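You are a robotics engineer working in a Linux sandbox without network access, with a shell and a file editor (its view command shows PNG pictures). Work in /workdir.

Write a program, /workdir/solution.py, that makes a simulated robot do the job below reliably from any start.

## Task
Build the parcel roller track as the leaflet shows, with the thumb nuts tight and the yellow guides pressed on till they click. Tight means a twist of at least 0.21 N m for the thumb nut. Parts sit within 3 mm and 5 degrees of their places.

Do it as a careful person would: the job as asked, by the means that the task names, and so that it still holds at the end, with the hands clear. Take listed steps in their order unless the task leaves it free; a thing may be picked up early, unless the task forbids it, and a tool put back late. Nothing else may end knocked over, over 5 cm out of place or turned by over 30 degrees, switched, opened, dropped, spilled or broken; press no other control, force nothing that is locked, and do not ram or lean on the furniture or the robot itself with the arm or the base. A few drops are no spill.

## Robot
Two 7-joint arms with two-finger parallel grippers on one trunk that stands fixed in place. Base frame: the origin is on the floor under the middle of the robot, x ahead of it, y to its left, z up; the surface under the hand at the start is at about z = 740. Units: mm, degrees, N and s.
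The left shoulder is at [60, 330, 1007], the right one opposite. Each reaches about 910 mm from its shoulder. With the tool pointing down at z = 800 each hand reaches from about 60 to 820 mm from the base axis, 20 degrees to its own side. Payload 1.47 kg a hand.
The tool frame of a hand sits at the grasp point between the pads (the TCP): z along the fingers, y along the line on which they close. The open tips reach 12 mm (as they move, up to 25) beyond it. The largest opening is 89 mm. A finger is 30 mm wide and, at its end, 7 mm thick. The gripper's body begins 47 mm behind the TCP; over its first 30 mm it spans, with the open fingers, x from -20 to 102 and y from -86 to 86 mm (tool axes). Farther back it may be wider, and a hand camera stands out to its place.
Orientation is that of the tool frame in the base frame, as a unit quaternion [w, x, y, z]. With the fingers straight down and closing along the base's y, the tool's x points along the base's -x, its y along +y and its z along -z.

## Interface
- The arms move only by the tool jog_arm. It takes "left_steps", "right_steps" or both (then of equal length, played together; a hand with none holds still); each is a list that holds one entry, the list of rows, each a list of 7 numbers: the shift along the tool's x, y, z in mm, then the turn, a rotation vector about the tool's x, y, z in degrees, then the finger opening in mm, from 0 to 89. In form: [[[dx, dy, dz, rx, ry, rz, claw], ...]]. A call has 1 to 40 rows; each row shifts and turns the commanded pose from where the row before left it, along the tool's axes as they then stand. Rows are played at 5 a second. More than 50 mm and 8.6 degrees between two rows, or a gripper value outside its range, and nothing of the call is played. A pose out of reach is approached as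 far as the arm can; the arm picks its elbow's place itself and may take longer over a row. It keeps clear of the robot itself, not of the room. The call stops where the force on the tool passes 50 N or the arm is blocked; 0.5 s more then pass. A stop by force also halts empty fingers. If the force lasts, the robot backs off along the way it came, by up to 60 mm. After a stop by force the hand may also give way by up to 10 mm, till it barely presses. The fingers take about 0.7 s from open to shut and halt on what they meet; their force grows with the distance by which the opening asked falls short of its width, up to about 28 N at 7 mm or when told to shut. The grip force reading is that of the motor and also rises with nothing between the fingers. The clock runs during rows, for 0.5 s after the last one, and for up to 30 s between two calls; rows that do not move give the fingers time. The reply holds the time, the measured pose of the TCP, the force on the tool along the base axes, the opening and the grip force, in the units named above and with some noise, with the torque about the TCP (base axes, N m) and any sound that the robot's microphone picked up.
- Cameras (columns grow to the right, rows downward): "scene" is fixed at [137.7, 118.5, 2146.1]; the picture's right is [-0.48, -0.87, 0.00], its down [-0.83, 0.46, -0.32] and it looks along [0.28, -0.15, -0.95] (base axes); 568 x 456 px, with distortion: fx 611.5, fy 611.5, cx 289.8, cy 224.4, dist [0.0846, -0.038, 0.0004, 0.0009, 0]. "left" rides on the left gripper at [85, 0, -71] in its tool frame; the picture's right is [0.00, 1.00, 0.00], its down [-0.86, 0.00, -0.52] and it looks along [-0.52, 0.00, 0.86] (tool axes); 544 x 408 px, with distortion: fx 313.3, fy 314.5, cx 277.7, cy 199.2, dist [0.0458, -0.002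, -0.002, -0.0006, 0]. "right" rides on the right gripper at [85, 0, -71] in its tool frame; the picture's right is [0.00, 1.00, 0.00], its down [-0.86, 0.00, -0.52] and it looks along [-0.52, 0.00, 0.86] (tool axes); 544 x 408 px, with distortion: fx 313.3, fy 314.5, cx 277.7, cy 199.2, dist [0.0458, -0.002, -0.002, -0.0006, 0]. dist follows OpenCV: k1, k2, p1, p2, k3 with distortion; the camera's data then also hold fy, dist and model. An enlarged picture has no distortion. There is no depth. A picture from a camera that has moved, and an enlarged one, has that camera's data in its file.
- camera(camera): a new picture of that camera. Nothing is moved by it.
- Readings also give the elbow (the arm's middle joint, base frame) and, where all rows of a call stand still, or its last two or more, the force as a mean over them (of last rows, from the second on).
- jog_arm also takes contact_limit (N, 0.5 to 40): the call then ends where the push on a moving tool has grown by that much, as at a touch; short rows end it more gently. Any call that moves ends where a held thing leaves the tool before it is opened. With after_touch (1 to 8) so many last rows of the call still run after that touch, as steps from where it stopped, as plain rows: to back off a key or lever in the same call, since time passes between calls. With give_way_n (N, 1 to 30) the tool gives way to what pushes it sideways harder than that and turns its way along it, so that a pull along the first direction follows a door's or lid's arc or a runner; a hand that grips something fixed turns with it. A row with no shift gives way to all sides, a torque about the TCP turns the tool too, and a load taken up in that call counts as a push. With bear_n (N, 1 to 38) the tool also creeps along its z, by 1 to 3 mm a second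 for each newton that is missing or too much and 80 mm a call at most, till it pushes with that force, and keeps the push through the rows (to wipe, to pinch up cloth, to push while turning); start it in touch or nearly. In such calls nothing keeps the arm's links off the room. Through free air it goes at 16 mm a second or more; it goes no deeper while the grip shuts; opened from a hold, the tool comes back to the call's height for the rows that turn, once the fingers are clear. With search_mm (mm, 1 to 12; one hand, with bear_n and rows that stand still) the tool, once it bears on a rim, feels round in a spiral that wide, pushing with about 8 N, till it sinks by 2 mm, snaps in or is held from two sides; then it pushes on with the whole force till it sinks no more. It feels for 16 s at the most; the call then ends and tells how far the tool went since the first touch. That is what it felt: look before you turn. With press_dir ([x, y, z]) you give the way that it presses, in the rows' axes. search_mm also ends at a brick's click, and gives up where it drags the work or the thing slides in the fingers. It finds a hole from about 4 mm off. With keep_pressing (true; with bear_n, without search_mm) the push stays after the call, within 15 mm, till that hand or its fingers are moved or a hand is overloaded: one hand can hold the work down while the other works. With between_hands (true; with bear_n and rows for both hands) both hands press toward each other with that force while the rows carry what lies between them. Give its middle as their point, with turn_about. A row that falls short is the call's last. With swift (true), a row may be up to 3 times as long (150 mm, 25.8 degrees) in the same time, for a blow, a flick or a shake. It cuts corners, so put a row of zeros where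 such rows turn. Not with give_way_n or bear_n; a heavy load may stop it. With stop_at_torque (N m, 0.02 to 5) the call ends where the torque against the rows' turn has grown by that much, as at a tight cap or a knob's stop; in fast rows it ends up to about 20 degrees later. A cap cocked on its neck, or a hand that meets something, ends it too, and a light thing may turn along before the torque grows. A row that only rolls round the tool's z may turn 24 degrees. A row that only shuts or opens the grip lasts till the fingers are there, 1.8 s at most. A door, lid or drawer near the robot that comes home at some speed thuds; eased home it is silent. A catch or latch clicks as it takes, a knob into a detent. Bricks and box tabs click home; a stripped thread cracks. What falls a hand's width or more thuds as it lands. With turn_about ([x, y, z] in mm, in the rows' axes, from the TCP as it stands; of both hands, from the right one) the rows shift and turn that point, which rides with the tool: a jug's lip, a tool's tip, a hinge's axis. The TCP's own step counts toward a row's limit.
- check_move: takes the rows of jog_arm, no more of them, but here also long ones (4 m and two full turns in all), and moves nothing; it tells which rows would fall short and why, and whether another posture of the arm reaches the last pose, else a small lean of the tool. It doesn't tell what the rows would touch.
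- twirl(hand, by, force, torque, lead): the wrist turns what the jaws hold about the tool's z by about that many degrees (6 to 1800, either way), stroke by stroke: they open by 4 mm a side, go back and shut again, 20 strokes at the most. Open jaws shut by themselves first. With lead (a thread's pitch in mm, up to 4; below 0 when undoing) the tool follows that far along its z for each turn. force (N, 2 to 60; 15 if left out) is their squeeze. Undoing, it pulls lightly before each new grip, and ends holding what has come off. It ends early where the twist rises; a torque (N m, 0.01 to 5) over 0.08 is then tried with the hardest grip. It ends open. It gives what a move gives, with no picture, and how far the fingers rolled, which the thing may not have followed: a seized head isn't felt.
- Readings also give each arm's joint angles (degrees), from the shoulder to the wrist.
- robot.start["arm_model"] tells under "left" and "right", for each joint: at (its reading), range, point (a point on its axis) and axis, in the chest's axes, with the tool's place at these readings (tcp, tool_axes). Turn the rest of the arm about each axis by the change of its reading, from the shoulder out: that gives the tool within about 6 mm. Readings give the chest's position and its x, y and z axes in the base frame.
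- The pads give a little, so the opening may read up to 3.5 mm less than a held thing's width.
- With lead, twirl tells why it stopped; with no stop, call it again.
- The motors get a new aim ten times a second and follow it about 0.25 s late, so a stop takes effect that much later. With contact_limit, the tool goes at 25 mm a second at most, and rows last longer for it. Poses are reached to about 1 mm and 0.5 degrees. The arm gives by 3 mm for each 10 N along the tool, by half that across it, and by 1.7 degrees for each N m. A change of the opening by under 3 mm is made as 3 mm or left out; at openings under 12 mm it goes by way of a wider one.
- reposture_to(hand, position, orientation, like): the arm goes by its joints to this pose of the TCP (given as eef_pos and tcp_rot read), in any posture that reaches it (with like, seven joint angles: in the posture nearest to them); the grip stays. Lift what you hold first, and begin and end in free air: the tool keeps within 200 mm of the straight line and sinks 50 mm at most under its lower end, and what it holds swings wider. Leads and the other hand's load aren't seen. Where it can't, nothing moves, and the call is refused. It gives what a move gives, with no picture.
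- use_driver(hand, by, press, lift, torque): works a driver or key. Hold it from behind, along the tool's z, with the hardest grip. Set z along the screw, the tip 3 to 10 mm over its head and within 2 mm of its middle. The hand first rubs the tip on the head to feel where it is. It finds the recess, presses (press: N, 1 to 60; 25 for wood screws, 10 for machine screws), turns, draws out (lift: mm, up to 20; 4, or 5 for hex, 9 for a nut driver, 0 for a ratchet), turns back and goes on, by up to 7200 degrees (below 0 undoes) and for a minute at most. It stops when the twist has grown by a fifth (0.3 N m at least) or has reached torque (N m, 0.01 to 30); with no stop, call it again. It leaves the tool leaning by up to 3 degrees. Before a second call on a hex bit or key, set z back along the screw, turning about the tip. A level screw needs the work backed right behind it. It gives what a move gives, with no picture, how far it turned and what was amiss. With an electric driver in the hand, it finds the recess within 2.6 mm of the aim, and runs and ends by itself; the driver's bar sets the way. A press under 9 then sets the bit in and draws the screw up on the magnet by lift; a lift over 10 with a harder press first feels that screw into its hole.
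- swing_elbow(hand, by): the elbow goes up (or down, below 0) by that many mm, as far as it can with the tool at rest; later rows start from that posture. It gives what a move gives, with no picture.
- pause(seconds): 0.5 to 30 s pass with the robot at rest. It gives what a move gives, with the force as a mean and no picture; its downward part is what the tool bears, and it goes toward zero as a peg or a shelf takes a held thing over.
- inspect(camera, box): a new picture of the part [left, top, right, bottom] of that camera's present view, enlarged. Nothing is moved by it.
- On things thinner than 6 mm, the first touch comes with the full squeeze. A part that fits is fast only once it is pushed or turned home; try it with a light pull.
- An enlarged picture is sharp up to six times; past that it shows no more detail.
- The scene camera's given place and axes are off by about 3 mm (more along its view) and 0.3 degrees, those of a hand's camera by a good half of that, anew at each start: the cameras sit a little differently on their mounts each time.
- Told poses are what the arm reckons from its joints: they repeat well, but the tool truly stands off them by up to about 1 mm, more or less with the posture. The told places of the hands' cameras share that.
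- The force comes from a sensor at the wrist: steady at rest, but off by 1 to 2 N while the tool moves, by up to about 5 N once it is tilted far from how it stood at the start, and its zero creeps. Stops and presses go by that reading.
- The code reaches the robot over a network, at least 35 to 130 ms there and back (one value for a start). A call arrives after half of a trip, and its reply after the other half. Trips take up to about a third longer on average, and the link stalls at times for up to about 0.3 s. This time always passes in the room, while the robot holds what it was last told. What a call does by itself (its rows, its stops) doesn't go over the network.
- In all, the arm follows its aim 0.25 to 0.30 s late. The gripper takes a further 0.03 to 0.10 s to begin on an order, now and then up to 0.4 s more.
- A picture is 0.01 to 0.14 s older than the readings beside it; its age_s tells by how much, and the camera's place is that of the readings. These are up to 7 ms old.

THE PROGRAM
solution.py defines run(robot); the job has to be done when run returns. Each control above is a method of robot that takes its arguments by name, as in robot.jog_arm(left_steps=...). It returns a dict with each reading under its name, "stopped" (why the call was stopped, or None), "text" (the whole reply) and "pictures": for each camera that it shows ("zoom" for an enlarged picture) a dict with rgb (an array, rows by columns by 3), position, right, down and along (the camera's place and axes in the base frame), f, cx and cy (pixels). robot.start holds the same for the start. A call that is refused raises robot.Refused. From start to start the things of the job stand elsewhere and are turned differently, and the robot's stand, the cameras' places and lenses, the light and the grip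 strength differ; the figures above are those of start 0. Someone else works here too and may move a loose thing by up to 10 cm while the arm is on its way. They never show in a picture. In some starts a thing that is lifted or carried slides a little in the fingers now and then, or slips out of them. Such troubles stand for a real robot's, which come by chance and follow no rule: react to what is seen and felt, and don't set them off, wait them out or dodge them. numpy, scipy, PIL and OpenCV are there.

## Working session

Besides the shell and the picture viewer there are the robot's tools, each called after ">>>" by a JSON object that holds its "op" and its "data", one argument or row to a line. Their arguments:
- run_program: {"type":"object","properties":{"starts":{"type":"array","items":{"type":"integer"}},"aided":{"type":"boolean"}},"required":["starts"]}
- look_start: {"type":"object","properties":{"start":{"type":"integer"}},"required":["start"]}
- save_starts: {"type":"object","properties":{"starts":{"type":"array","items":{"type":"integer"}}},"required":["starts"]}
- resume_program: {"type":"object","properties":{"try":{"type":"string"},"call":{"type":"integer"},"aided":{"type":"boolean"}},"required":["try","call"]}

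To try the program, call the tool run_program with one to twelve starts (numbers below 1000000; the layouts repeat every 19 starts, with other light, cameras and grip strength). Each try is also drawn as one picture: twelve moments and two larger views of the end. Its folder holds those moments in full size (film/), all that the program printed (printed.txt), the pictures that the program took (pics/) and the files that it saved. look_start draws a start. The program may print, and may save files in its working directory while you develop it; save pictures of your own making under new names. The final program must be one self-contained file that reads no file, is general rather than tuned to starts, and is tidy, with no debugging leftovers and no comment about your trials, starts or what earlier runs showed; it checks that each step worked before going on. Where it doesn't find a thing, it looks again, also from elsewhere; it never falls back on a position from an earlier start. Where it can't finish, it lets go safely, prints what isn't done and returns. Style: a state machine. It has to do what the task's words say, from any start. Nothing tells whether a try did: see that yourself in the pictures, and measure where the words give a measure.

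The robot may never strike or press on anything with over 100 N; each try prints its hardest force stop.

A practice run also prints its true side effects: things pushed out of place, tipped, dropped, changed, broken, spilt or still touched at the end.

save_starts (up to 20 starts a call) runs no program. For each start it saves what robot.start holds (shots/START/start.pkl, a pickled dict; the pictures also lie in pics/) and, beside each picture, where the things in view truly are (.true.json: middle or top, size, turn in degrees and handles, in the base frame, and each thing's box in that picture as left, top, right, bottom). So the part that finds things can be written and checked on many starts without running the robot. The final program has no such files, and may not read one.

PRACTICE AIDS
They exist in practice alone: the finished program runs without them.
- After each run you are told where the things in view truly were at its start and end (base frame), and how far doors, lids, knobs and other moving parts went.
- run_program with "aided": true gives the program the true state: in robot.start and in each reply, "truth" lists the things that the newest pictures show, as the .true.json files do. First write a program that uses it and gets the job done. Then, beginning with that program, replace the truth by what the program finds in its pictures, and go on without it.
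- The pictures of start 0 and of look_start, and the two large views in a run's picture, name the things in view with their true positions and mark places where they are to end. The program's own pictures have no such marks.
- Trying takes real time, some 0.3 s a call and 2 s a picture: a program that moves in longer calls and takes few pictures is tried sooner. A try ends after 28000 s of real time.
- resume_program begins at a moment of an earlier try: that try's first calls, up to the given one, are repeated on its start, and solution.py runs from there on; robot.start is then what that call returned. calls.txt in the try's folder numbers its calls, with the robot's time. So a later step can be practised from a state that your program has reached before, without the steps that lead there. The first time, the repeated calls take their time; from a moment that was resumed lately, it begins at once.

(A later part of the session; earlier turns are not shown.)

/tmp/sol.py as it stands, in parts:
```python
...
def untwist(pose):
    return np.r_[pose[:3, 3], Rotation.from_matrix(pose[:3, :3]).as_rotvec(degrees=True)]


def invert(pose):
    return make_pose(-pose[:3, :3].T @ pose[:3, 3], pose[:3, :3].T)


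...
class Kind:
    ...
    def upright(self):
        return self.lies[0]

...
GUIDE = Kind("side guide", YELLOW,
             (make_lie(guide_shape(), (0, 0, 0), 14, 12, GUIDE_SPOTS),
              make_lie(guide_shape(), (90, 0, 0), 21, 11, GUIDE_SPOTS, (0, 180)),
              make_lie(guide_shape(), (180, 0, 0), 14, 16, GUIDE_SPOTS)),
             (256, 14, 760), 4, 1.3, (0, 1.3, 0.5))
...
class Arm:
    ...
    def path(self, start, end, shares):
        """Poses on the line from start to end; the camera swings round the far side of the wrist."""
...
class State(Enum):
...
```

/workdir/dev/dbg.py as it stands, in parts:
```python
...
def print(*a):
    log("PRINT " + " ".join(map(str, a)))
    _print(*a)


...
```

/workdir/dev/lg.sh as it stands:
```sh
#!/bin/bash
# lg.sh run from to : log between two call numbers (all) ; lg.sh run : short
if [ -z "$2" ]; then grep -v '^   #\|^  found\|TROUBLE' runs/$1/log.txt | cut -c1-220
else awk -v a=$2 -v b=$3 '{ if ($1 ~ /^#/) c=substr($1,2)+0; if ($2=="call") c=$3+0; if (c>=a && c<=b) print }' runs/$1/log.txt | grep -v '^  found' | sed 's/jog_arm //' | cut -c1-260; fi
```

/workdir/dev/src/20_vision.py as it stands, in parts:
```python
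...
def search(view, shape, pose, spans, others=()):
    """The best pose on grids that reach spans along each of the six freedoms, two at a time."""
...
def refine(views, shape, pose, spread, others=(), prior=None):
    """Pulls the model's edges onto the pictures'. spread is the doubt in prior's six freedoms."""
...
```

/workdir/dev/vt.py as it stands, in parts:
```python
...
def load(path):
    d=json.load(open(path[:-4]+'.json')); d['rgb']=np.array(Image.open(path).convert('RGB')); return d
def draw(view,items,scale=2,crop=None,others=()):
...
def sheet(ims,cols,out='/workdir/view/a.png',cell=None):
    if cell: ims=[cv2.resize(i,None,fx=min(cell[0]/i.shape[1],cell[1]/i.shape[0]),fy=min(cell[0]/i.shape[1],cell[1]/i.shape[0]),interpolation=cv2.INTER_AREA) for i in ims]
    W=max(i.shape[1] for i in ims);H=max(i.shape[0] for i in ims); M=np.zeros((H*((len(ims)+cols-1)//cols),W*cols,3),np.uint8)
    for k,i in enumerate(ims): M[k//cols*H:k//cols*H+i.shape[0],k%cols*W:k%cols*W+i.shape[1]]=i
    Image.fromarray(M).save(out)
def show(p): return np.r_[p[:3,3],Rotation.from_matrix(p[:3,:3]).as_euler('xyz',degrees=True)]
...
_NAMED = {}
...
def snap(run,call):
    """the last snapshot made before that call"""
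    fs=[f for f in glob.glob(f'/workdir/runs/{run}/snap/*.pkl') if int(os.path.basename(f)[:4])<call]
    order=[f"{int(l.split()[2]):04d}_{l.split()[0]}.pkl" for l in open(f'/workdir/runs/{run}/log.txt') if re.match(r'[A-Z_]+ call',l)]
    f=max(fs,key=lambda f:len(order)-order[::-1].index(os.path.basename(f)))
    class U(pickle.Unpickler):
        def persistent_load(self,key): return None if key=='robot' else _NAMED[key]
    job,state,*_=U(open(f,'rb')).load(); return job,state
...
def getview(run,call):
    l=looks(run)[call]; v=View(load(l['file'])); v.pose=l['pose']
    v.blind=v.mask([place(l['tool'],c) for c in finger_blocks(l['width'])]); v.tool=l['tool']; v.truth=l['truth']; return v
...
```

```bash
cd /workdir; grep -n "^ *34[3-5]\b" runs/020_start11/calls.txt | cut -c1-400; cat > /tmp/j1.py <<'P'
import sys; sys.path.insert(0,'/workdir/dev')
from vt import *
for run,c in (('020_start11',345),('020_start11',346),('019_start11',305),('019_start11',310)):
    job,state=snap(run,c); r=job.arm.reading; print(run,c,state,r['left_joint angles'],r['left_elbow'],r['left_eef_pos']); 
    if c==346: print(r['text'][:900]); print(show(job.arm.pose))
s=pickle.load(open('shots/11/start.pkl','rb')); print(s['arm_model']['left']['range'],job.arm.shoulder)
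ims=[]
for c in (360,374,388):
    job,state=snap('020_start11',c); v=getview('020_start11',c); sh=GUIDE.upright.shape; P=v.tool@job.held
    kept=refine([v],sh,P,(0.02,0.3,1,0.05,1,0.2)); r=search(v,sh,kept.pose,(0,1.5,12,0,10,0)); f=refine([v],sh,r,(0.02,0.3,1,0.05,1,0.2)); print(kept.match,f.match,untwist(invert(P)@f.pose))
    ims+= [draw(v,[(sh,kept.pose)],3)[:800,700:980],draw(v,[(sh,f.pose)],3)[:800,700:980]]
sheet(ims,6)
P
python /tmp/j1.py
```

```text
343:343 897.9 s jog_arm
344:344 899.3 s jog_arm
345:345 902.5 s jog_arm
020_start11 345 State.PLACE [161.6, -56.2, -112.6, 106.4, -60.1, 62.4, -16.9] [317.0, 364.0, 1153.2] [494.3, 2.1, 782.4]
020_start11 346 State.SET_DOWN [175.4, -79.9, -90.8, 70.9, -80.3, 92.6, -23.9] [351.9, 301.0, 1058.1] [589.1, -51.0, 839.5]
clock: 902.5
left_eef_pos: [589.1, -51.0, 839.5]
left_tcp_rot: [0.001, -0.705, 0.709, 0.0]
left_contact_force: [-0.3, -0.2, -0.8]
left_wrist_torque: [0.02, -0.05, 0.0]
left_width: 13.7
left_finger_force: 28.0
left_joint angles: [175.4, -79.9, -90.8, 70.9, -80.3, 92.6, -23.9]
left_elbow: [351.9, 301.0, 1058.1]
left hand out of reach, approached as far as the arm can: row 11 (row 11: joint 1 at its end (1 is at the shoulder); short by 21.0 mm and 0.0 degrees)
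right_eef_pos: [258.2, -519.6, 1000.2]
right_tcp_rot: [0.0, 0.965, -0.261, -0.001]
right_contact_force: [-0.1, 0.0, 0.0]
right_wrist_torque: [0.01, -0.01, -0.01]
right_width: 50.0
right_finger_force: 0.1
right_joint angles: [-156.3, 65.2, 136.5, 142.7, -38.8, 93.8, 29.3]
right_elbow: [-153.9, -463.9, 1164.1]
left joints allow a turn about the tool's z of: [150.0, -200.0]
chest position: [-0.1, -0.0, 1006.9]
chest axes: [[1.0, 0.0, 0.0
[ 589.1   -51.    839.5  -179.92    0.08  -90.32]
019_start11 305 State.PLACE [26.5, 36.6, -21.9, 100.5, 18.1, 46.5, -94.3] [260.1, 251.9, 1213.1] [634.9, 254.1, 782.7]
019_start11 310 State.CHECK [44.6, 55.3, -16.5, 59.4, 14.6, 67.3, -60.8] [262.1, 151.0, 1132.1] [619.1, -70.6, 820.7]
[[-175.0, 175.0], [-116.0, 118.0], [-175.0, 175.0], [-3.0, 181.0], [-175.0, 175.0], [-95.0, 178.0], [-175.0, 175.0]] [  59.97  330.02 1006.8 ]Traceback (most recent call last):
  File "/tmp/j1.py", line 9, in <module>
    job,state=snap('020_start11',c); v=getview('020_start11',c); sh=GUIDE.upright.shape; P=v.tool@job.held
                                       ~~~~~~~^^^^^^^^^^^^^^^^^
  File "/workdir/dev/vt.py", line 64, in getview
    l=looks(run)[call]; v=View(load(l['file'])); v.pose=l['pose']
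      ~~~~~~~~~~^^^^^^
KeyError: 360
```

View /workdir/view/a.png

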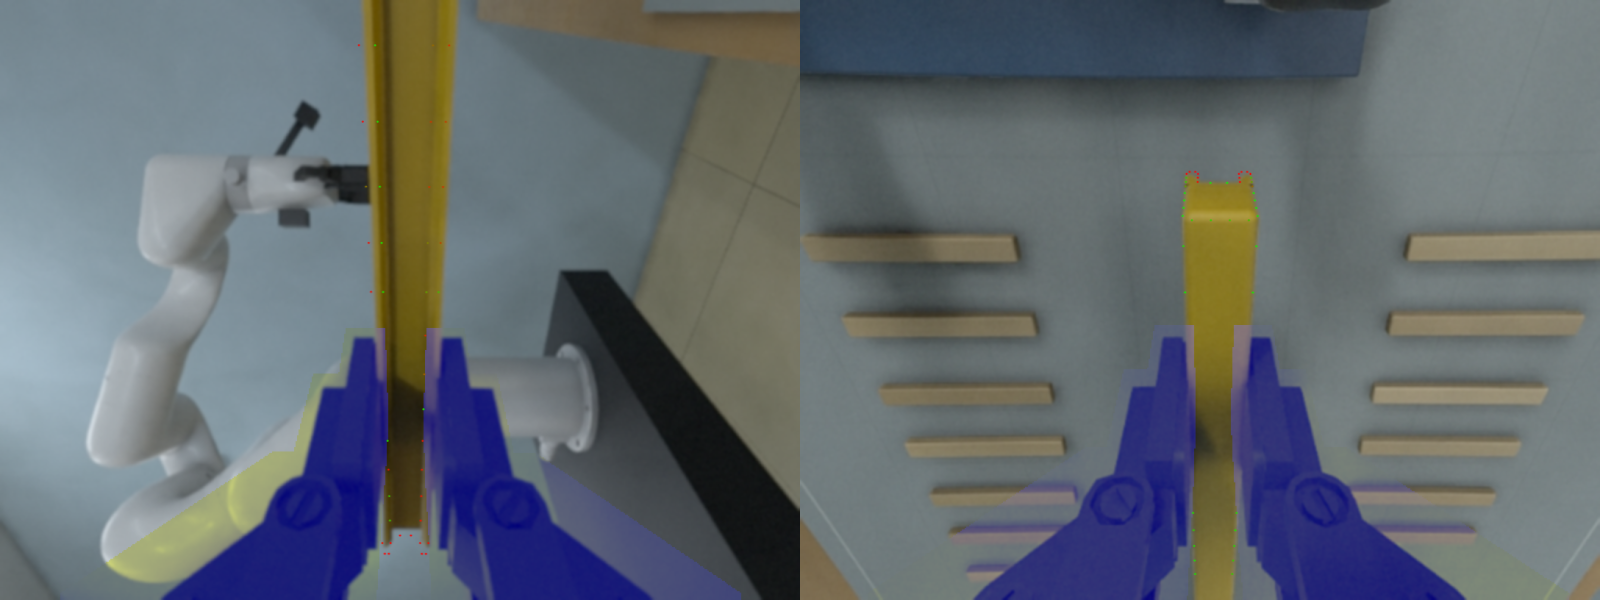

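```bash
cd /workdir; cat > /tmp/j2.py <<'P'
import sys; sys.path.insert(0,'/workdir/dev')
from vt import *
import vt
class U(pickle.Unpickler):
    def persistent_load(self,key): return None if key=='robot' else vt._NAMED[key]
for run in sys.argv[1:]:
    J={'left':[],'right':[]}; line=[]
    for f in sorted(glob.glob(f'runs/{run}/snap/*.pkl')):
        job,state,call,_=U(open(f,'rb')).load(); a=job.arm; j=a.reading[a.side+'_joint angles']; J[a.side].append(j)
        if state in (State.APPROACH,State.CHECK,State.SET_DOWN): line.append(f'{call}{a.side[0]}{j[0]:.0f},{j[1]:.0f},{j[2]:.0f}')
    print(run); 
    for s in J: print('  ',s,np.min(J[s],0).round(),np.max(J[s],0).round())
    print('  ',*line[:44])
P
python /tmp/j2.py 020_start1 020_start4 020_start11 020_start5; python - <<'P'
import pickle,numpy as np
s=pickle.load(open('/workdir/shots/11/start.pkl','rb'))
for side in ('left','right'):
    m=s['arm_model'][side]; print(side,{k:np.round(v,2).tolist() for k,v in m.items()})
P
```

```text
020_start1
   left [-160.  -80.   91.   45.   24.   38. -138.] [-81. -45. 143. 131.  88.  81.  44.]
   right [ -62.  -11.  -26.   47.  -81.   21. -149.] [ 56.  83.  89. 138.  -5.  81. 118.]
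   17l-81,-57,110 27l-160,-73,143 32r-10,42,37 58r-1,72,60 64r-17,36,61 74r-10,68,48 97r-62,14,89 107r-10,52,43 133l-103,-52,114 143l-141,-67,125 166l-88,-54,102 176l-124,-63,113 203l-131,-64,106 213l-115,-80,109 217l-94,-52,91 227l-111,-78,110 231l-136,-62,108 241l-121,-76,112 245l-101,-48,92 255l-128,-76,115 259l-143,-61,111 269l-126,-74,114 273l-109,-45,94 283l-131,-71,117 287l-150,-61,112 297l-127,-69,116 304r-22,52,46 314r-11,83,73 329r-32,31,45 339r-1,69,61 354r-27,20,55 377r-8,56,41
020_start4
   left [ -42.  -43.  -18.   59.  -39.   20. -101.] [ 38.  61.  50. 150.  70.  82.  66.]
   right [ -52.  -42.  -49.   56.  -50.   25. -151.] [ 84.  65.  62. 154.  23. 108. 150.]
   16r-12,28,19 46r0,65,43 50r-7,16,19 60r-11,42,45 66r-10,20,43 76r-13,49,32 117r10,28,20 122r11,64,20 130r38,19,-1 140r23,22,-11 165l-10,15,36 175l8,57,25 199l-4,13,48 209l-3,33,33 235l-6,25,25 245l38,59,18 250r31,36,30 260r-6,41,29 265l-12,22,25 275l28,57,21 279l0,-10,15 289l27,56,16 293l-4,19,10 303l25,53,12 307l8,-11,-2 317l26,48,4 321l0,19,-2 343l-16,20,17 353l17,43,13 360r-34,5,28 370r1,62,43 383r-36,7,15 406r-29,-2,18 420l-1,-20,30 428l-10,17,46 438l20,46,26 454r-33,-19,56 471r-26,40,44
020_start11
   left [ -21.  -88. -113.   46.  -83.    8.  -80.] [176.  64.  46. 140.  16.  98.  70.]
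   right [-126.  -69.  -65.   46.  -49.   27. -159.] [ 80.  74. 127. 127.  51.  78. 112.]
   16r-5,25,18 26r1,72,44 30r-6,23,12 40r-7,49,43 46r-17,17,28 56r-7,49,23 82r2,29,39 92r-18,33,33 119l-21,11,20 129l6,59,24 154l-5,19,40 164l1,40,29 190l-4,33,24 200l41,62,9 205r-90,-58,117 215r-126,-59,123 220l21,29,-14 230l50,54,-15 234l35,-1,-22 244l43,54,-12 248l16,28,-14 258l38,56,-12 262l29,-2,-24 272l35,57,-13 276l15,29,-19 286l32,56,-14 293r-51,35,53 303r-9,74,61 317r-39,36,31 331l119,-88,-96 339l151,-62,-92 345l175,-80,-91 353l154,-83,-76 359l176,-78,-93 367l153,-83,-76 373l175,-80,-91 381l153,-83,-76 387l175,-79,-92 395l153,-83,-76 401l175,-78,-93 409l153,-82,-77 415l176,-80,-91 423l154,-84,-75 429l176,-79,-92
020_start5
   left [-28. -25. -32.  59. -35.  24. -87.] [ 59.  60.  55. 160.  21.  67.  63.]
   right [ -47.  -41.  -21.   69.  -43.   25. -140.] [ 59.  61.  52. 155.  15.  84. 120.]
   16r-15,10,34 26r1,61,46 30r-8,6,18 40r-1,37,40 46r7,9,37 56r-2,39,21 80r-1,-19,32 90r-8,17,28 115l-10,-7,35 125l-2,42,27 149l-15,-4,49 159l-16,24,41 185l-17,14,30 195l27,60,29 199l4,-19,16 209l29,54,17 213l-1,11,7 223l28,47,13 227l14,-22,-6 237l32,42,1 241l10,10,-11 251l34,38,-3 255l23,-25,-27 265l42,36,-17 269l22,13,-29 279l44,34,-23 286r-26,15,18 296r0,56,45 313r2,38,38 329r1,38,40 345r1,38,40 361r2,38,39 377r1,38,40 393r0,38,40 409r2,38,38 425r1,38,40Traceback (most recent call last):
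  File "<stdin>", line 4, in <module>
    return _wrapfunc(a, 'round', decimals=decimals, out=out)
    return _wrapit(obj, method, *args, **kwds)
    result = getattr(arr, method)(*args, **kwds)
numpy._core._exceptions._UFuncOutputCastingError: Cannot cast ufunc 'multiply' output from dtype('float64') to dtype('bool') with casting rule 'same_kind'
```

```bash
cd /workdir; sed -i 's/(360,374,388)/(361,375,389)/; /^for run,c in/,/^s=pickle/d' /tmp/j1.py; python /tmp/j1.py
```

```text
0.734466283909935 0.7535646535826455 [-0.03 -0.56 -4.66  0.   -1.89 -0.08]
0.5207370326822285 0.7412510456856504 [ 0.   -0.82 -5.08  0.   -2.14 -0.15]
0.3175699110612345 0.623323103974052 [ 0.03 -0.79 -5.29  0.01 -3.93 -0.2 ]
```

View /workdir/view/a.png

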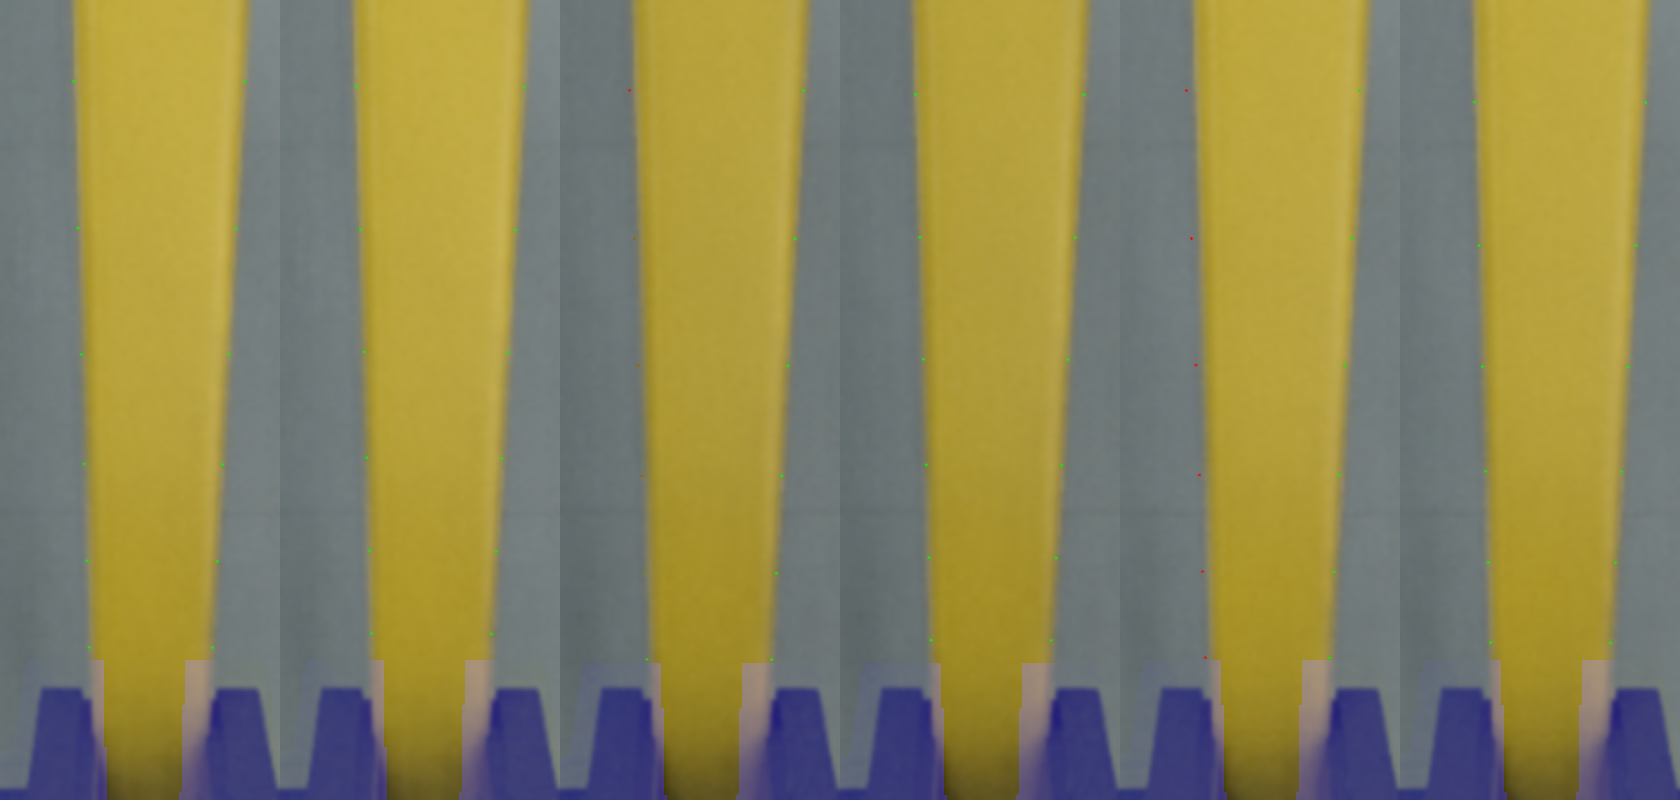

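```bash
cd /workdir; for r in 020_start1 020_start4 020_start11; do grep -B3 "heard" runs/$r/log.txt | sed 's/jog_arm //; s/stopped in.*//' | cut -c1-150; done; bash dev/lg.sh 020_start4 458 483 | sed 's/stopped in.*/STOP/' | cut -c1-170
```

```text
   #322 t=852.5 r n=3  p=[794.1, 27.8, 835.1] F=[-4.8, -3.8, 16.0] T=[0.07, 0.11, 0.04] w=0.0  
   #323 t=853.7 r n=3  p=[793.9, 27.8, 835.0] F=[-4.9, -4.6, 19.5] T=[0.07, 0.09, 0.08] w=0.0  
   #324 t=854.9 r n=3  p=[793.9, 27.8, 834.9] F=[-3.6, -3.5, 22.6] T=[0.11, 0.06, 0.1] w=0.0  
   #325 t=856.2 r n=3  p=[793.5, 27.4, 833.8] F=[-5.5, -4.0, 25.7] T=[0.1, 0.07, 0.1] w=0.0  ['heard: snap']
--
   #345 t=891.1 r n=3  p=[677.1, 35.0, 833.5] F=[-1.0, -1.5, 9.2] T=[0.06, 0.09, 0.03] w=0.0  
   #346 t=892.4 r n=3  p=[677.2, 35.1, 833.4] F=[-3.2, -3.1, 14.3] T=[0.0, 0.2, 0.03] w=0.0  
   #347 t=893.6 r n=3  p=[677.3, 35.3, 833.2] F=[-5.4, -4.9, 19.3] T=[-0.07, 0.3, 0.03] w=0.0  
   #348 t=894.8 r n=3  p=[677.0, 35.1, 832.3] F=[-5.1, -4.8, 22.6] T=[-0.07, 0.33, 0.06] w=0.0  ['heard: snap']
   #376 t=911.7 r n=3  p=[700.0, -71.2, 831.5] F=[-3.3, -1.5, 9.0] T=[0.03, 0.1, 0.0] w=0.0  
   #377 t=913.0 r n=3  p=[700.0, -71.1, 831.4] F=[-6.2, -2.9, 14.2] T=[-0.02, 0.19, -0.01] w=0.0  
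   #378 t=914.1 r n=3  p=[700.0, -71.1, 831.4] F=[-5.8, -3.2, 18.6] T=[-0.02, 0.22, 0.03] w=0.0  
   #379 t=915.4 r n=3  p=[699.5, -71.7, 830.5] F=[-6.6, -3.1, 22.6] T=[-0.11, 0.28, 0.03] w=0.0  ['heard: snap']
--
   #444 t=1022.4 l n=3  p=[567.7, -71.4, 831.0] F=[-3.4, 3.0, 11.1] T=[0.1, 0.13, 0.01] w=0.0  
   #445 t=1023.6 l n=3  p=[567.6, -71.4, 831.0] F=[-4.2, 4.1, 16.2] T=[0.13, 0.19, -0.02] w=0.0  
   #446 t=1024.8 l n=3  p=[567.6, -71.4, 830.9] F=[-5.0, 4.7, 21.6] T=[0.21, 0.25, -0.01] w=0.0  
   #447 t=1026.0 l n=3  p=[567.7, -71.0, 829.9] F=[-6.9, 6.5, 26.1] T=[0.28, 0.34, -0.01] w=0.0  ['heard: snap']
   #310 t=837.1 r n=3  p=[753.9, -68.2, 834.4] F=[-4.3, -1.7, 12.7] T=[-0.12, 0.18, -0.03] w=0.0  
   #311 t=838.3 r n=3  p=[753.8, -68.1, 834.4] F=[-4.2, -2.7, 17.2] T=[-0.14, 0.26, 0.0] w=0.0  
   #312 t=839.5 r n=3  p=[753.8, -68.1, 834.3] F=[-5.9, -2.6, 21.4] T=[-0.19, 0.26, -0.03] w=0.0  
   #313 t=840.7 r n=3  p=[753.6, -68.6, 833.4] F=[-6.1, -4.0, 25.2] T=[-0.19, 0.37, 0.03] w=0.0  ['heard: snap']
   #458 t=1046.1 r n=7 {'contact_limit': 4.0} p=[470.1, -211.1, 813.1] F=[-0.5, -0.7, -1.7] T=[0.11, -0.07, 0.0] w=32.5  
   #459 t=1047.3 r n=2  p=[470.1, -211.0, 813.0] F=[-0.6, -0.3, -1.3] T=[0.08, -0.07, 0.01] w=12.1  
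PLACE call 459 t=1047 cpu=71 slot 16 end stop
   #460 t=1051.4 r n=17  p=[633.5, -222.8, 849.2] F=[-0.4, -0.5, -2.3] T=[0.1, -0.05, 0.0] w=12.1  
   #461 camera right
  held [0.61, 0.58] change [-0.4, -0.1, -0.7, 0.0, -0.1, -0.0] pose [632.9, -222.9, 815.5, 0.0, -0.1, -0.1]
  track match 0.63/63 change [-0.05, -0.15, 0.08, -0.0, 0.0, 0.01] bed [633.0, -70.6, 755.8, -0.0, 0.0, -90.2]
   #462 t=1052.6 r n=2  p=[633.7, -223.0, 843.9] F=[-0.7, -0.3, -1.8] T=[0.06, -0.11, -0.01] w=12.1  
   #463 t=1056.0 r n=14 {'contact_limit': 3.0} p=[633.3, -222.8, 820.2] F=[-0.3, -0.6, -1.5] T=[0.1, -0.07, 0.0] w=12.1 STOP
   #464 t=1057.2 r n=3  p=[633.4, -222.6, 820.1] F=[-3.5, -1.5, 5.7] T=[0.02, 0.09, -0.02] w=12.1  
   #465 t=1058.4 r n=3  p=[633.4, -222.5, 820.0] F=[-5.6, -1.7, 11.9] T=[0.01, 0.16, -0.02] w=12.1  
   #466 t=1059.6 r n=3  p=[633.5, -222.0, 819.5] F=[-7.3, -1.8, 18.1] T=[-0.03, 0.31, -0.03] w=12.1  
   #467 t=1060.8 r n=3  p=[633.5, -221.8, 819.5] F=[-6.3, -2.5, 19.3] T=[-0.03, 0.36, -0.03] w=12.1  
   #468 t=1062.0 r n=3  p=[633.5, -221.8, 819.5] F=[-6.1, -2.0, 22.1] T=[-0.05, 0.4, -0.03] w=12.1  
   #469 t=1063.3 r n=3  p=[633.3, -221.7, 819.4] F=[-3.6, -2.0, 22.7] T=[0.05, 0.35, -0.02] w=12.1  
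   #470 t=1064.7 r n=4  p=[633.5, -221.8, 819.6] F=[-0.8, -0.3, 0.6] T=[0.03, -0.03, -0.01] w=12.1  
   #471 t=1065.9 r n=2  p=[633.4, -222.1, 818.9] F=[-0.3, -0.1, -2.0] T=[0.01, -0.05, 0.0] w=18.0  
CHECK call 471 t=1066 cpu=72 slot 16 end stop
   #472 t=1068.4 r n=9  p=[599.6, -222.8, 864.2] F=[-0.6, -0.3, -2.1] T=[0.06, -0.15, 0.01] w=88.7  
   #473 camera right
  track match 0.51/85 change [-0.06, 0.24, -0.27, 0.0, 0.0, -0.01] bed [633.2, -70.5, 755.6, -0.0, 0.0, -90.2]
  laid end stop match 0.53/45 off-home [-0.1, -0.1, 0.6, 0.0, 0.0, -0.3] misfit [0.1 0.6 0.3]
PRESS call 473 t=1068 cpu=72 slot 16 end stop
   #474 t=1070.2 r n=5  p=[632.5, -222.6, 861.5] F=[-0.6, -0.3, -1.4] T=[0.05, -0.09, -0.01] w=0.0  
   #475 t=1073.2 r n=15 {'contact_limit': 3.0} p=[632.7, -222.3, 842.2] F=[-0.8, -0.3, -1.2] T=[0.02, -0.1, -0.01] w=0.0 STOP
   #476 t=1074.4 r n=3  p=[632.8, -222.1, 842.2] F=[-3.6, -1.6, 5.3] T=[0.05, -0.02, -0.01] w=0.0  
   #477 t=1075.6 r n=3  p=[632.8, -222.1, 842.2] F=[-5.6, -1.9, 11.7] T=[0.03, 0.07, 0.0] w=0.0  
   #478 t=1076.8 r n=3  p=[632.8, -222.1, 842.2] F=[-5.7, -2.1, 17.2] T=[-0.05, 0.14, 0.0] w=0.0  
   #479 t=1078.0 r n=3  p=[632.8, -222.0, 842.2] F=[-7.3, -2.8, 20.6] T=[-0.06, 0.21, -0.01] w=0.0  
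   #480 t=1079.2 r n=3  p=[632.8, -222.1, 842.2] F=[-7.3, -2.3, 23.3] T=[-0.07, 0.25, -0.02] w=0.0  
   #481 t=1080.6 r n=4  p=[632.8, -222.1, 842.3] F=[-0.9, -0.1, -1.2] T=[0.02, -0.11, -0.01] w=0.0  
   #482 t=1081.8 r n=3  p=[633.2, -222.2, 867.1] F=[-0.4, -0.2, -1.7] T=[0.04, -0.07, 0.0] w=0.0  
REVIEW call 482 t=1082 cpu=72 slot 16 end stop
   #483 t=1084.3 r n=9  p=[624.1, -70.5, 967.9] F=[-0.6, -0.5, -2.1] T=[0.08, -0.14, 0.03] w=88.7  
```

```bash
cd /workdir; for r in 020_start1 020_start4 020_start11 020_start5; do awk '/^TIGHTEN/{t=1} /^(CHOOSE|REVIEW)/{if(t){print a3; print a2; print a1; print ""}; t=0} t&&/#/{a3=a2;a2=a1;a1=prev;prev=$0}' runs/$r/log.txt | sed 's/jog_arm //' | grep -o 'n=.*' | awk '{printf "%s ", $0; if (NR%3==0) print ""}' | sed 's/p=\[[^]]*\]//g; s/F=\[[^]]*\]//g; s/  */ /g'; done; bash dev/lg.sh 020_start4 99 128 | sed 's/stopped in.*/STOP/' | cut -c1-200 | grep -v "#1[01]"
```

```text
n=10 T=[-0.14, -0.21, 0.03] w=30.8 n=10 T=[0.01, -0.27, 0.08] w=31.3 n=10 T=[-0.02, -0.05, 0.41] w=29.7 
n=10 T=[-0.03, -0.04, 0.22] w=30.8 n=10 T=[0.03, -0.22, 0.22] w=30.8 n=10 T=[0.07, 0.2, 0.53] w=30.8 
n=10 T=[-0.13, -0.05, 0.04] w=31.5 n=10 T=[-0.02, 0.11, 0.02] w=32.0 n=10 T=[-0.1, 0.04, 0.38] w=31.5 
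n=10 T=[0.01, -0.01, 0.05] w=30.8 n=10 T=[0.1, 0.11, 0.03] w=30.4 n=10 T=[0.02, 0.02, 0.74] w=30.4 
n=10 T=[-0.22, -0.31, 0.15] w=30.7 n=10 T=[-0.1, -0.27, 0.23] w=30.1 n=10 T=[-0.17, -0.28, 0.42] w=30.7 
n=10 T=[0.02, 0.01, -0.03] w=30.7 n=10 T=[0.05, 0.08, 0.12] w=30.4 n=10 T=[-0.01, 0.03, 0.36] w=30.7 
n=10 T=[0.02, 0.02, -0.02] w=30.7 n=10 T=[0.02, -0.08, 0.09] w=30.7 n=10 T=[-0.08, -0.24, 0.44] w=30.7 
n=10 T=[0.0, -0.08, -0.03] w=30.7 n=10 T=[0.03, -0.05, 0.02] w=30.7 n=10 T=[0.04, -0.08, 0.48] w=30.7 
n=10 T=[-0.11, -0.05, 0.19] w=30.1 n=10 T=[0.0, 0.07, 0.2] w=31.1 n=10 T=[-0.01, 0.1, 0.43] w=31.1 
n=10 T=[-0.09, -0.06, 0.14] w=30.8 n=10 T=[-0.03, -0.23, 0.1] w=30.4 n=10 T=[0.22, 0.19, 0.33] w=30.1 
n=10 T=[-0.02, -0.02, 0.2] w=30.4 n=10 T=[-0.01, 0.15, 0.23] w=30.8 n=10 T=[-0.12, -0.18, 0.28] w=31.1 
n=10 T=[0.13, -0.02, -0.04] w=30.8 n=10 T=[-0.01, -0.05, 0.09] w=30.8 n=10 T=[-0.25, -0.34, 0.33] w=30.8 
n=10 T=[0.12, 0.05, -0.04] w=30.8 n=10 T=[-0.01, 0.08, 0.08] w=30.4 n=10 T=[-0.06, 0.03, 0.53] w=30.8 
n=10 T=[0.03, 0.09, -0.04] w=30.8 n=10 T=[0.08, 0.08, 0.02] w=30.8 n=10 T=[0.01, 0.03, 0.55] w=30.8 
n=10 T=[0.06, 0.03, -0.03] w=30.8 n=10 T=[0.05, 0.05, 0.01] w=30.4 n=10 T=[-0.06, -0.22, 0.3] w=30.8 
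n=10 T=[0.03, 0.0, -0.03] w=30.8 n=10 T=[0.09, 0.03, 0.09] w=30.4 n=10 T=[-0.06, -0.24, 0.37] w=30.8 
   #99 t=236.2 r n=2  p=[700.2, -222.2, 812.0] F=[0.2, 0.3, -0.5] T=[-0.05, 0.03, 0.01] w=41.5  
CHOOSE call 99 t=236 cpu=18 slot 3 thumb nut
LOOK call 99 t=236 cpu=18 slot 4 thumb nut
  plan PLACE right cost 0.2 open 51 tool-in-part [-0.0, 0.0, 29.9, 180.0, 0.0, 0.0] grip [425.8, -71.0, 797.4, 180.0, 0.0, 32.3] goal [568.9, -222.4, 784.8, 0.0, -0.0, 30.0] slack 266,193
PRINT Trouble in LOOK: the thumb nut is not where it seemed to be
!! TROUBLE in LOOK
RECOVER call 101 t=240 cpu=22 slot 4 thumb nut
SURVEY call 103 t=250 cpu=22 slot 4 thumb nut
CHOOSE call 115 t=252 cpu=26 slot 4 thumb nut
LOOK call 115 t=252 cpu=26 slot 4 thumb nut
  plan SET_DOWN right cost 9.4 open 51 tool-in-part [18.7, 0.0, 13.2, 180.0, -45.0, 180.0] grip [519.4, -75.2, 777.8, 180.0, -45.0, 176.2] goal [484.9, -0.3, 767.5, -94.8, -90.0, 94.7] slack 19,296
  closely thumb nut lie 1 match 0.35/46 [500.9, -74.5, 764.7, -0.0, 0.0, -3.0] from [500.7, -74.7, 760.4, -0.0, -6.2, -3.7]
APPROACH call 117 t=263 cpu=28 slot 4 thumb nut
  plan SET_DOWN right cost 9.0 open 51 tool-in-part [18.7, -0.0, 13.2, 180.0, -45.0, 180.0] grip [519.6, -75.4, 777.8, 180.0, -45.0, 177.0] goal [484.9, -0.3, 767.5, -94.8, -90.0, 94.7] slack 18,296
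  closely thumb nut lie 1 match 0.37/102 [501.2, -74.7, 764.6, -0.0, 0.0, -3.2] from [501.4, -74.8, 764.6, 0.0, -0.0, -3.6]
GRIP call 119 t=266 cpu=28 slot 4 thumb nut
   #120 t=267.6 r n=3  p=[519.1, -75.5, 805.1] F=[0.6, -0.4, 0.3] T=[0.03, -0.01, -0.05] w=50.8  
   #121 t=269.6 r n=7 {'contact_limit': 4.0} p=[519.5, -75.7, 778.4] F=[0.7, -0.5, 0.5] T=[0.03, -0.03, -0.03] w=50.8  
   #122 t=271.0 r n=2  p=[519.5, -75.8, 778.6] F=[0.6, -0.4, 0.9] T=[0.04, -0.02, -0.04] w=30.1  
SET_DOWN call 122 t=271 cpu=28 slot 4 thumb nut
   #123 t=275.3 r n=18  p=[474.9, 9.7, 812.0] F=[0.3, -1.3, -1.9] T=[0.08, -0.03, 0.07] w=30.1  
   #124 camera right
  held [0.37, 0.28] change [0.0, 0.0, 0.0, 0.0, 0.0, 0.0] pose [484.7, -0.2, 793.6, -26.1, -89.9, -19.0]
   #125 t=276.4 r n=2  p=[475.0, 9.6, 810.9] F=[0.4, -1.3, -2.0] T=[0.09, -0.02, 0.05] w=30.1  
   #126 t=279.8 r n=19 {'contact_limit': 3.0} p=[474.8, 9.7, 787.3] F=[0.4, -1.4, -1.4] T=[0.08, -0.01, 0.05] w=30.1 STOP
   #127 t=281.0 r n=2  p=[474.8, 9.7, 787.3] F=[0.4, -1.1, -1.6] T=[0.07, 0.0, 0.04] w=36.9  
   #128 t=282.4 r n=4  p=[474.7, 9.2, 832.0] F=[0.2, -1.1, -1.9] T=[0.05, -0.07, 0.06] w=36.9  
CHOOSE call 128 t=282 cpu=28 slot 4 thumb nut
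LOOK call 128 t=282 cpu=28 slot 4 thumb nut
  plan PLACE right cost 0.3 open 51 tool-in-part [-0.0, 0.0, 29.9, 180.0, 0.0, 0.0] grip [484.9, -0.3, 797.4, 180.0, 0.0, 44.9] goal [568.9, -222.4, 784.8, 0.0, -0.0, 30.0] slack 177,193
```

```bash
cd /workdir; ls; ls dev dev/src; wc -l dev/src/*; cat dev/build.sh dev/conf.json
```

```text
__pycache__
dev
mont.py
pics
runs
shots
solution.py
start0
tr.py
view
dev:
a1.py
a2.py
a3.py
a4.py
a5.py
build.sh
c1.py
cam.py
conf.json
dbg.py
e1.py
e2.py
e3.py
e4.py
e5.py
ed.py
f1.py
lg.sh
lib0.py
lib1.py
m1.py
mm.py
src
sum.py
times.py
vt.py

dev/src:
00_head.py
10_shapes.py
20_vision.py
25_table.py
30_survey.py
40_arm.py
50_plan.py
60_job.py
   84 dev/src/00_head.py
  274 dev/src/10_shapes.py
  251 dev/src/20_vision.py
  112 dev/src/25_table.py
  191 dev/src/30_survey.py
  219 dev/src/40_arm.py
  223 dev/src/50_plan.py
  476 dev/src/60_job.py
 1830 total
#!/bin/bash
# build.sh [extra files]: joins the sources into solution.py
cd /workdir; python - "$@" <<'P'
import sys,glob
parts=[open(f).read().strip('\n') for f in sorted(glob.glob('dev/src/*.py'))+sys.argv[1:]]
open('solution.py','w').write('\n\n\n'.join(parts)+'\n')
P
python -m py_compile solution.py && wc -l solution.py
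{"troubles": 8, "clock": 1700}
```

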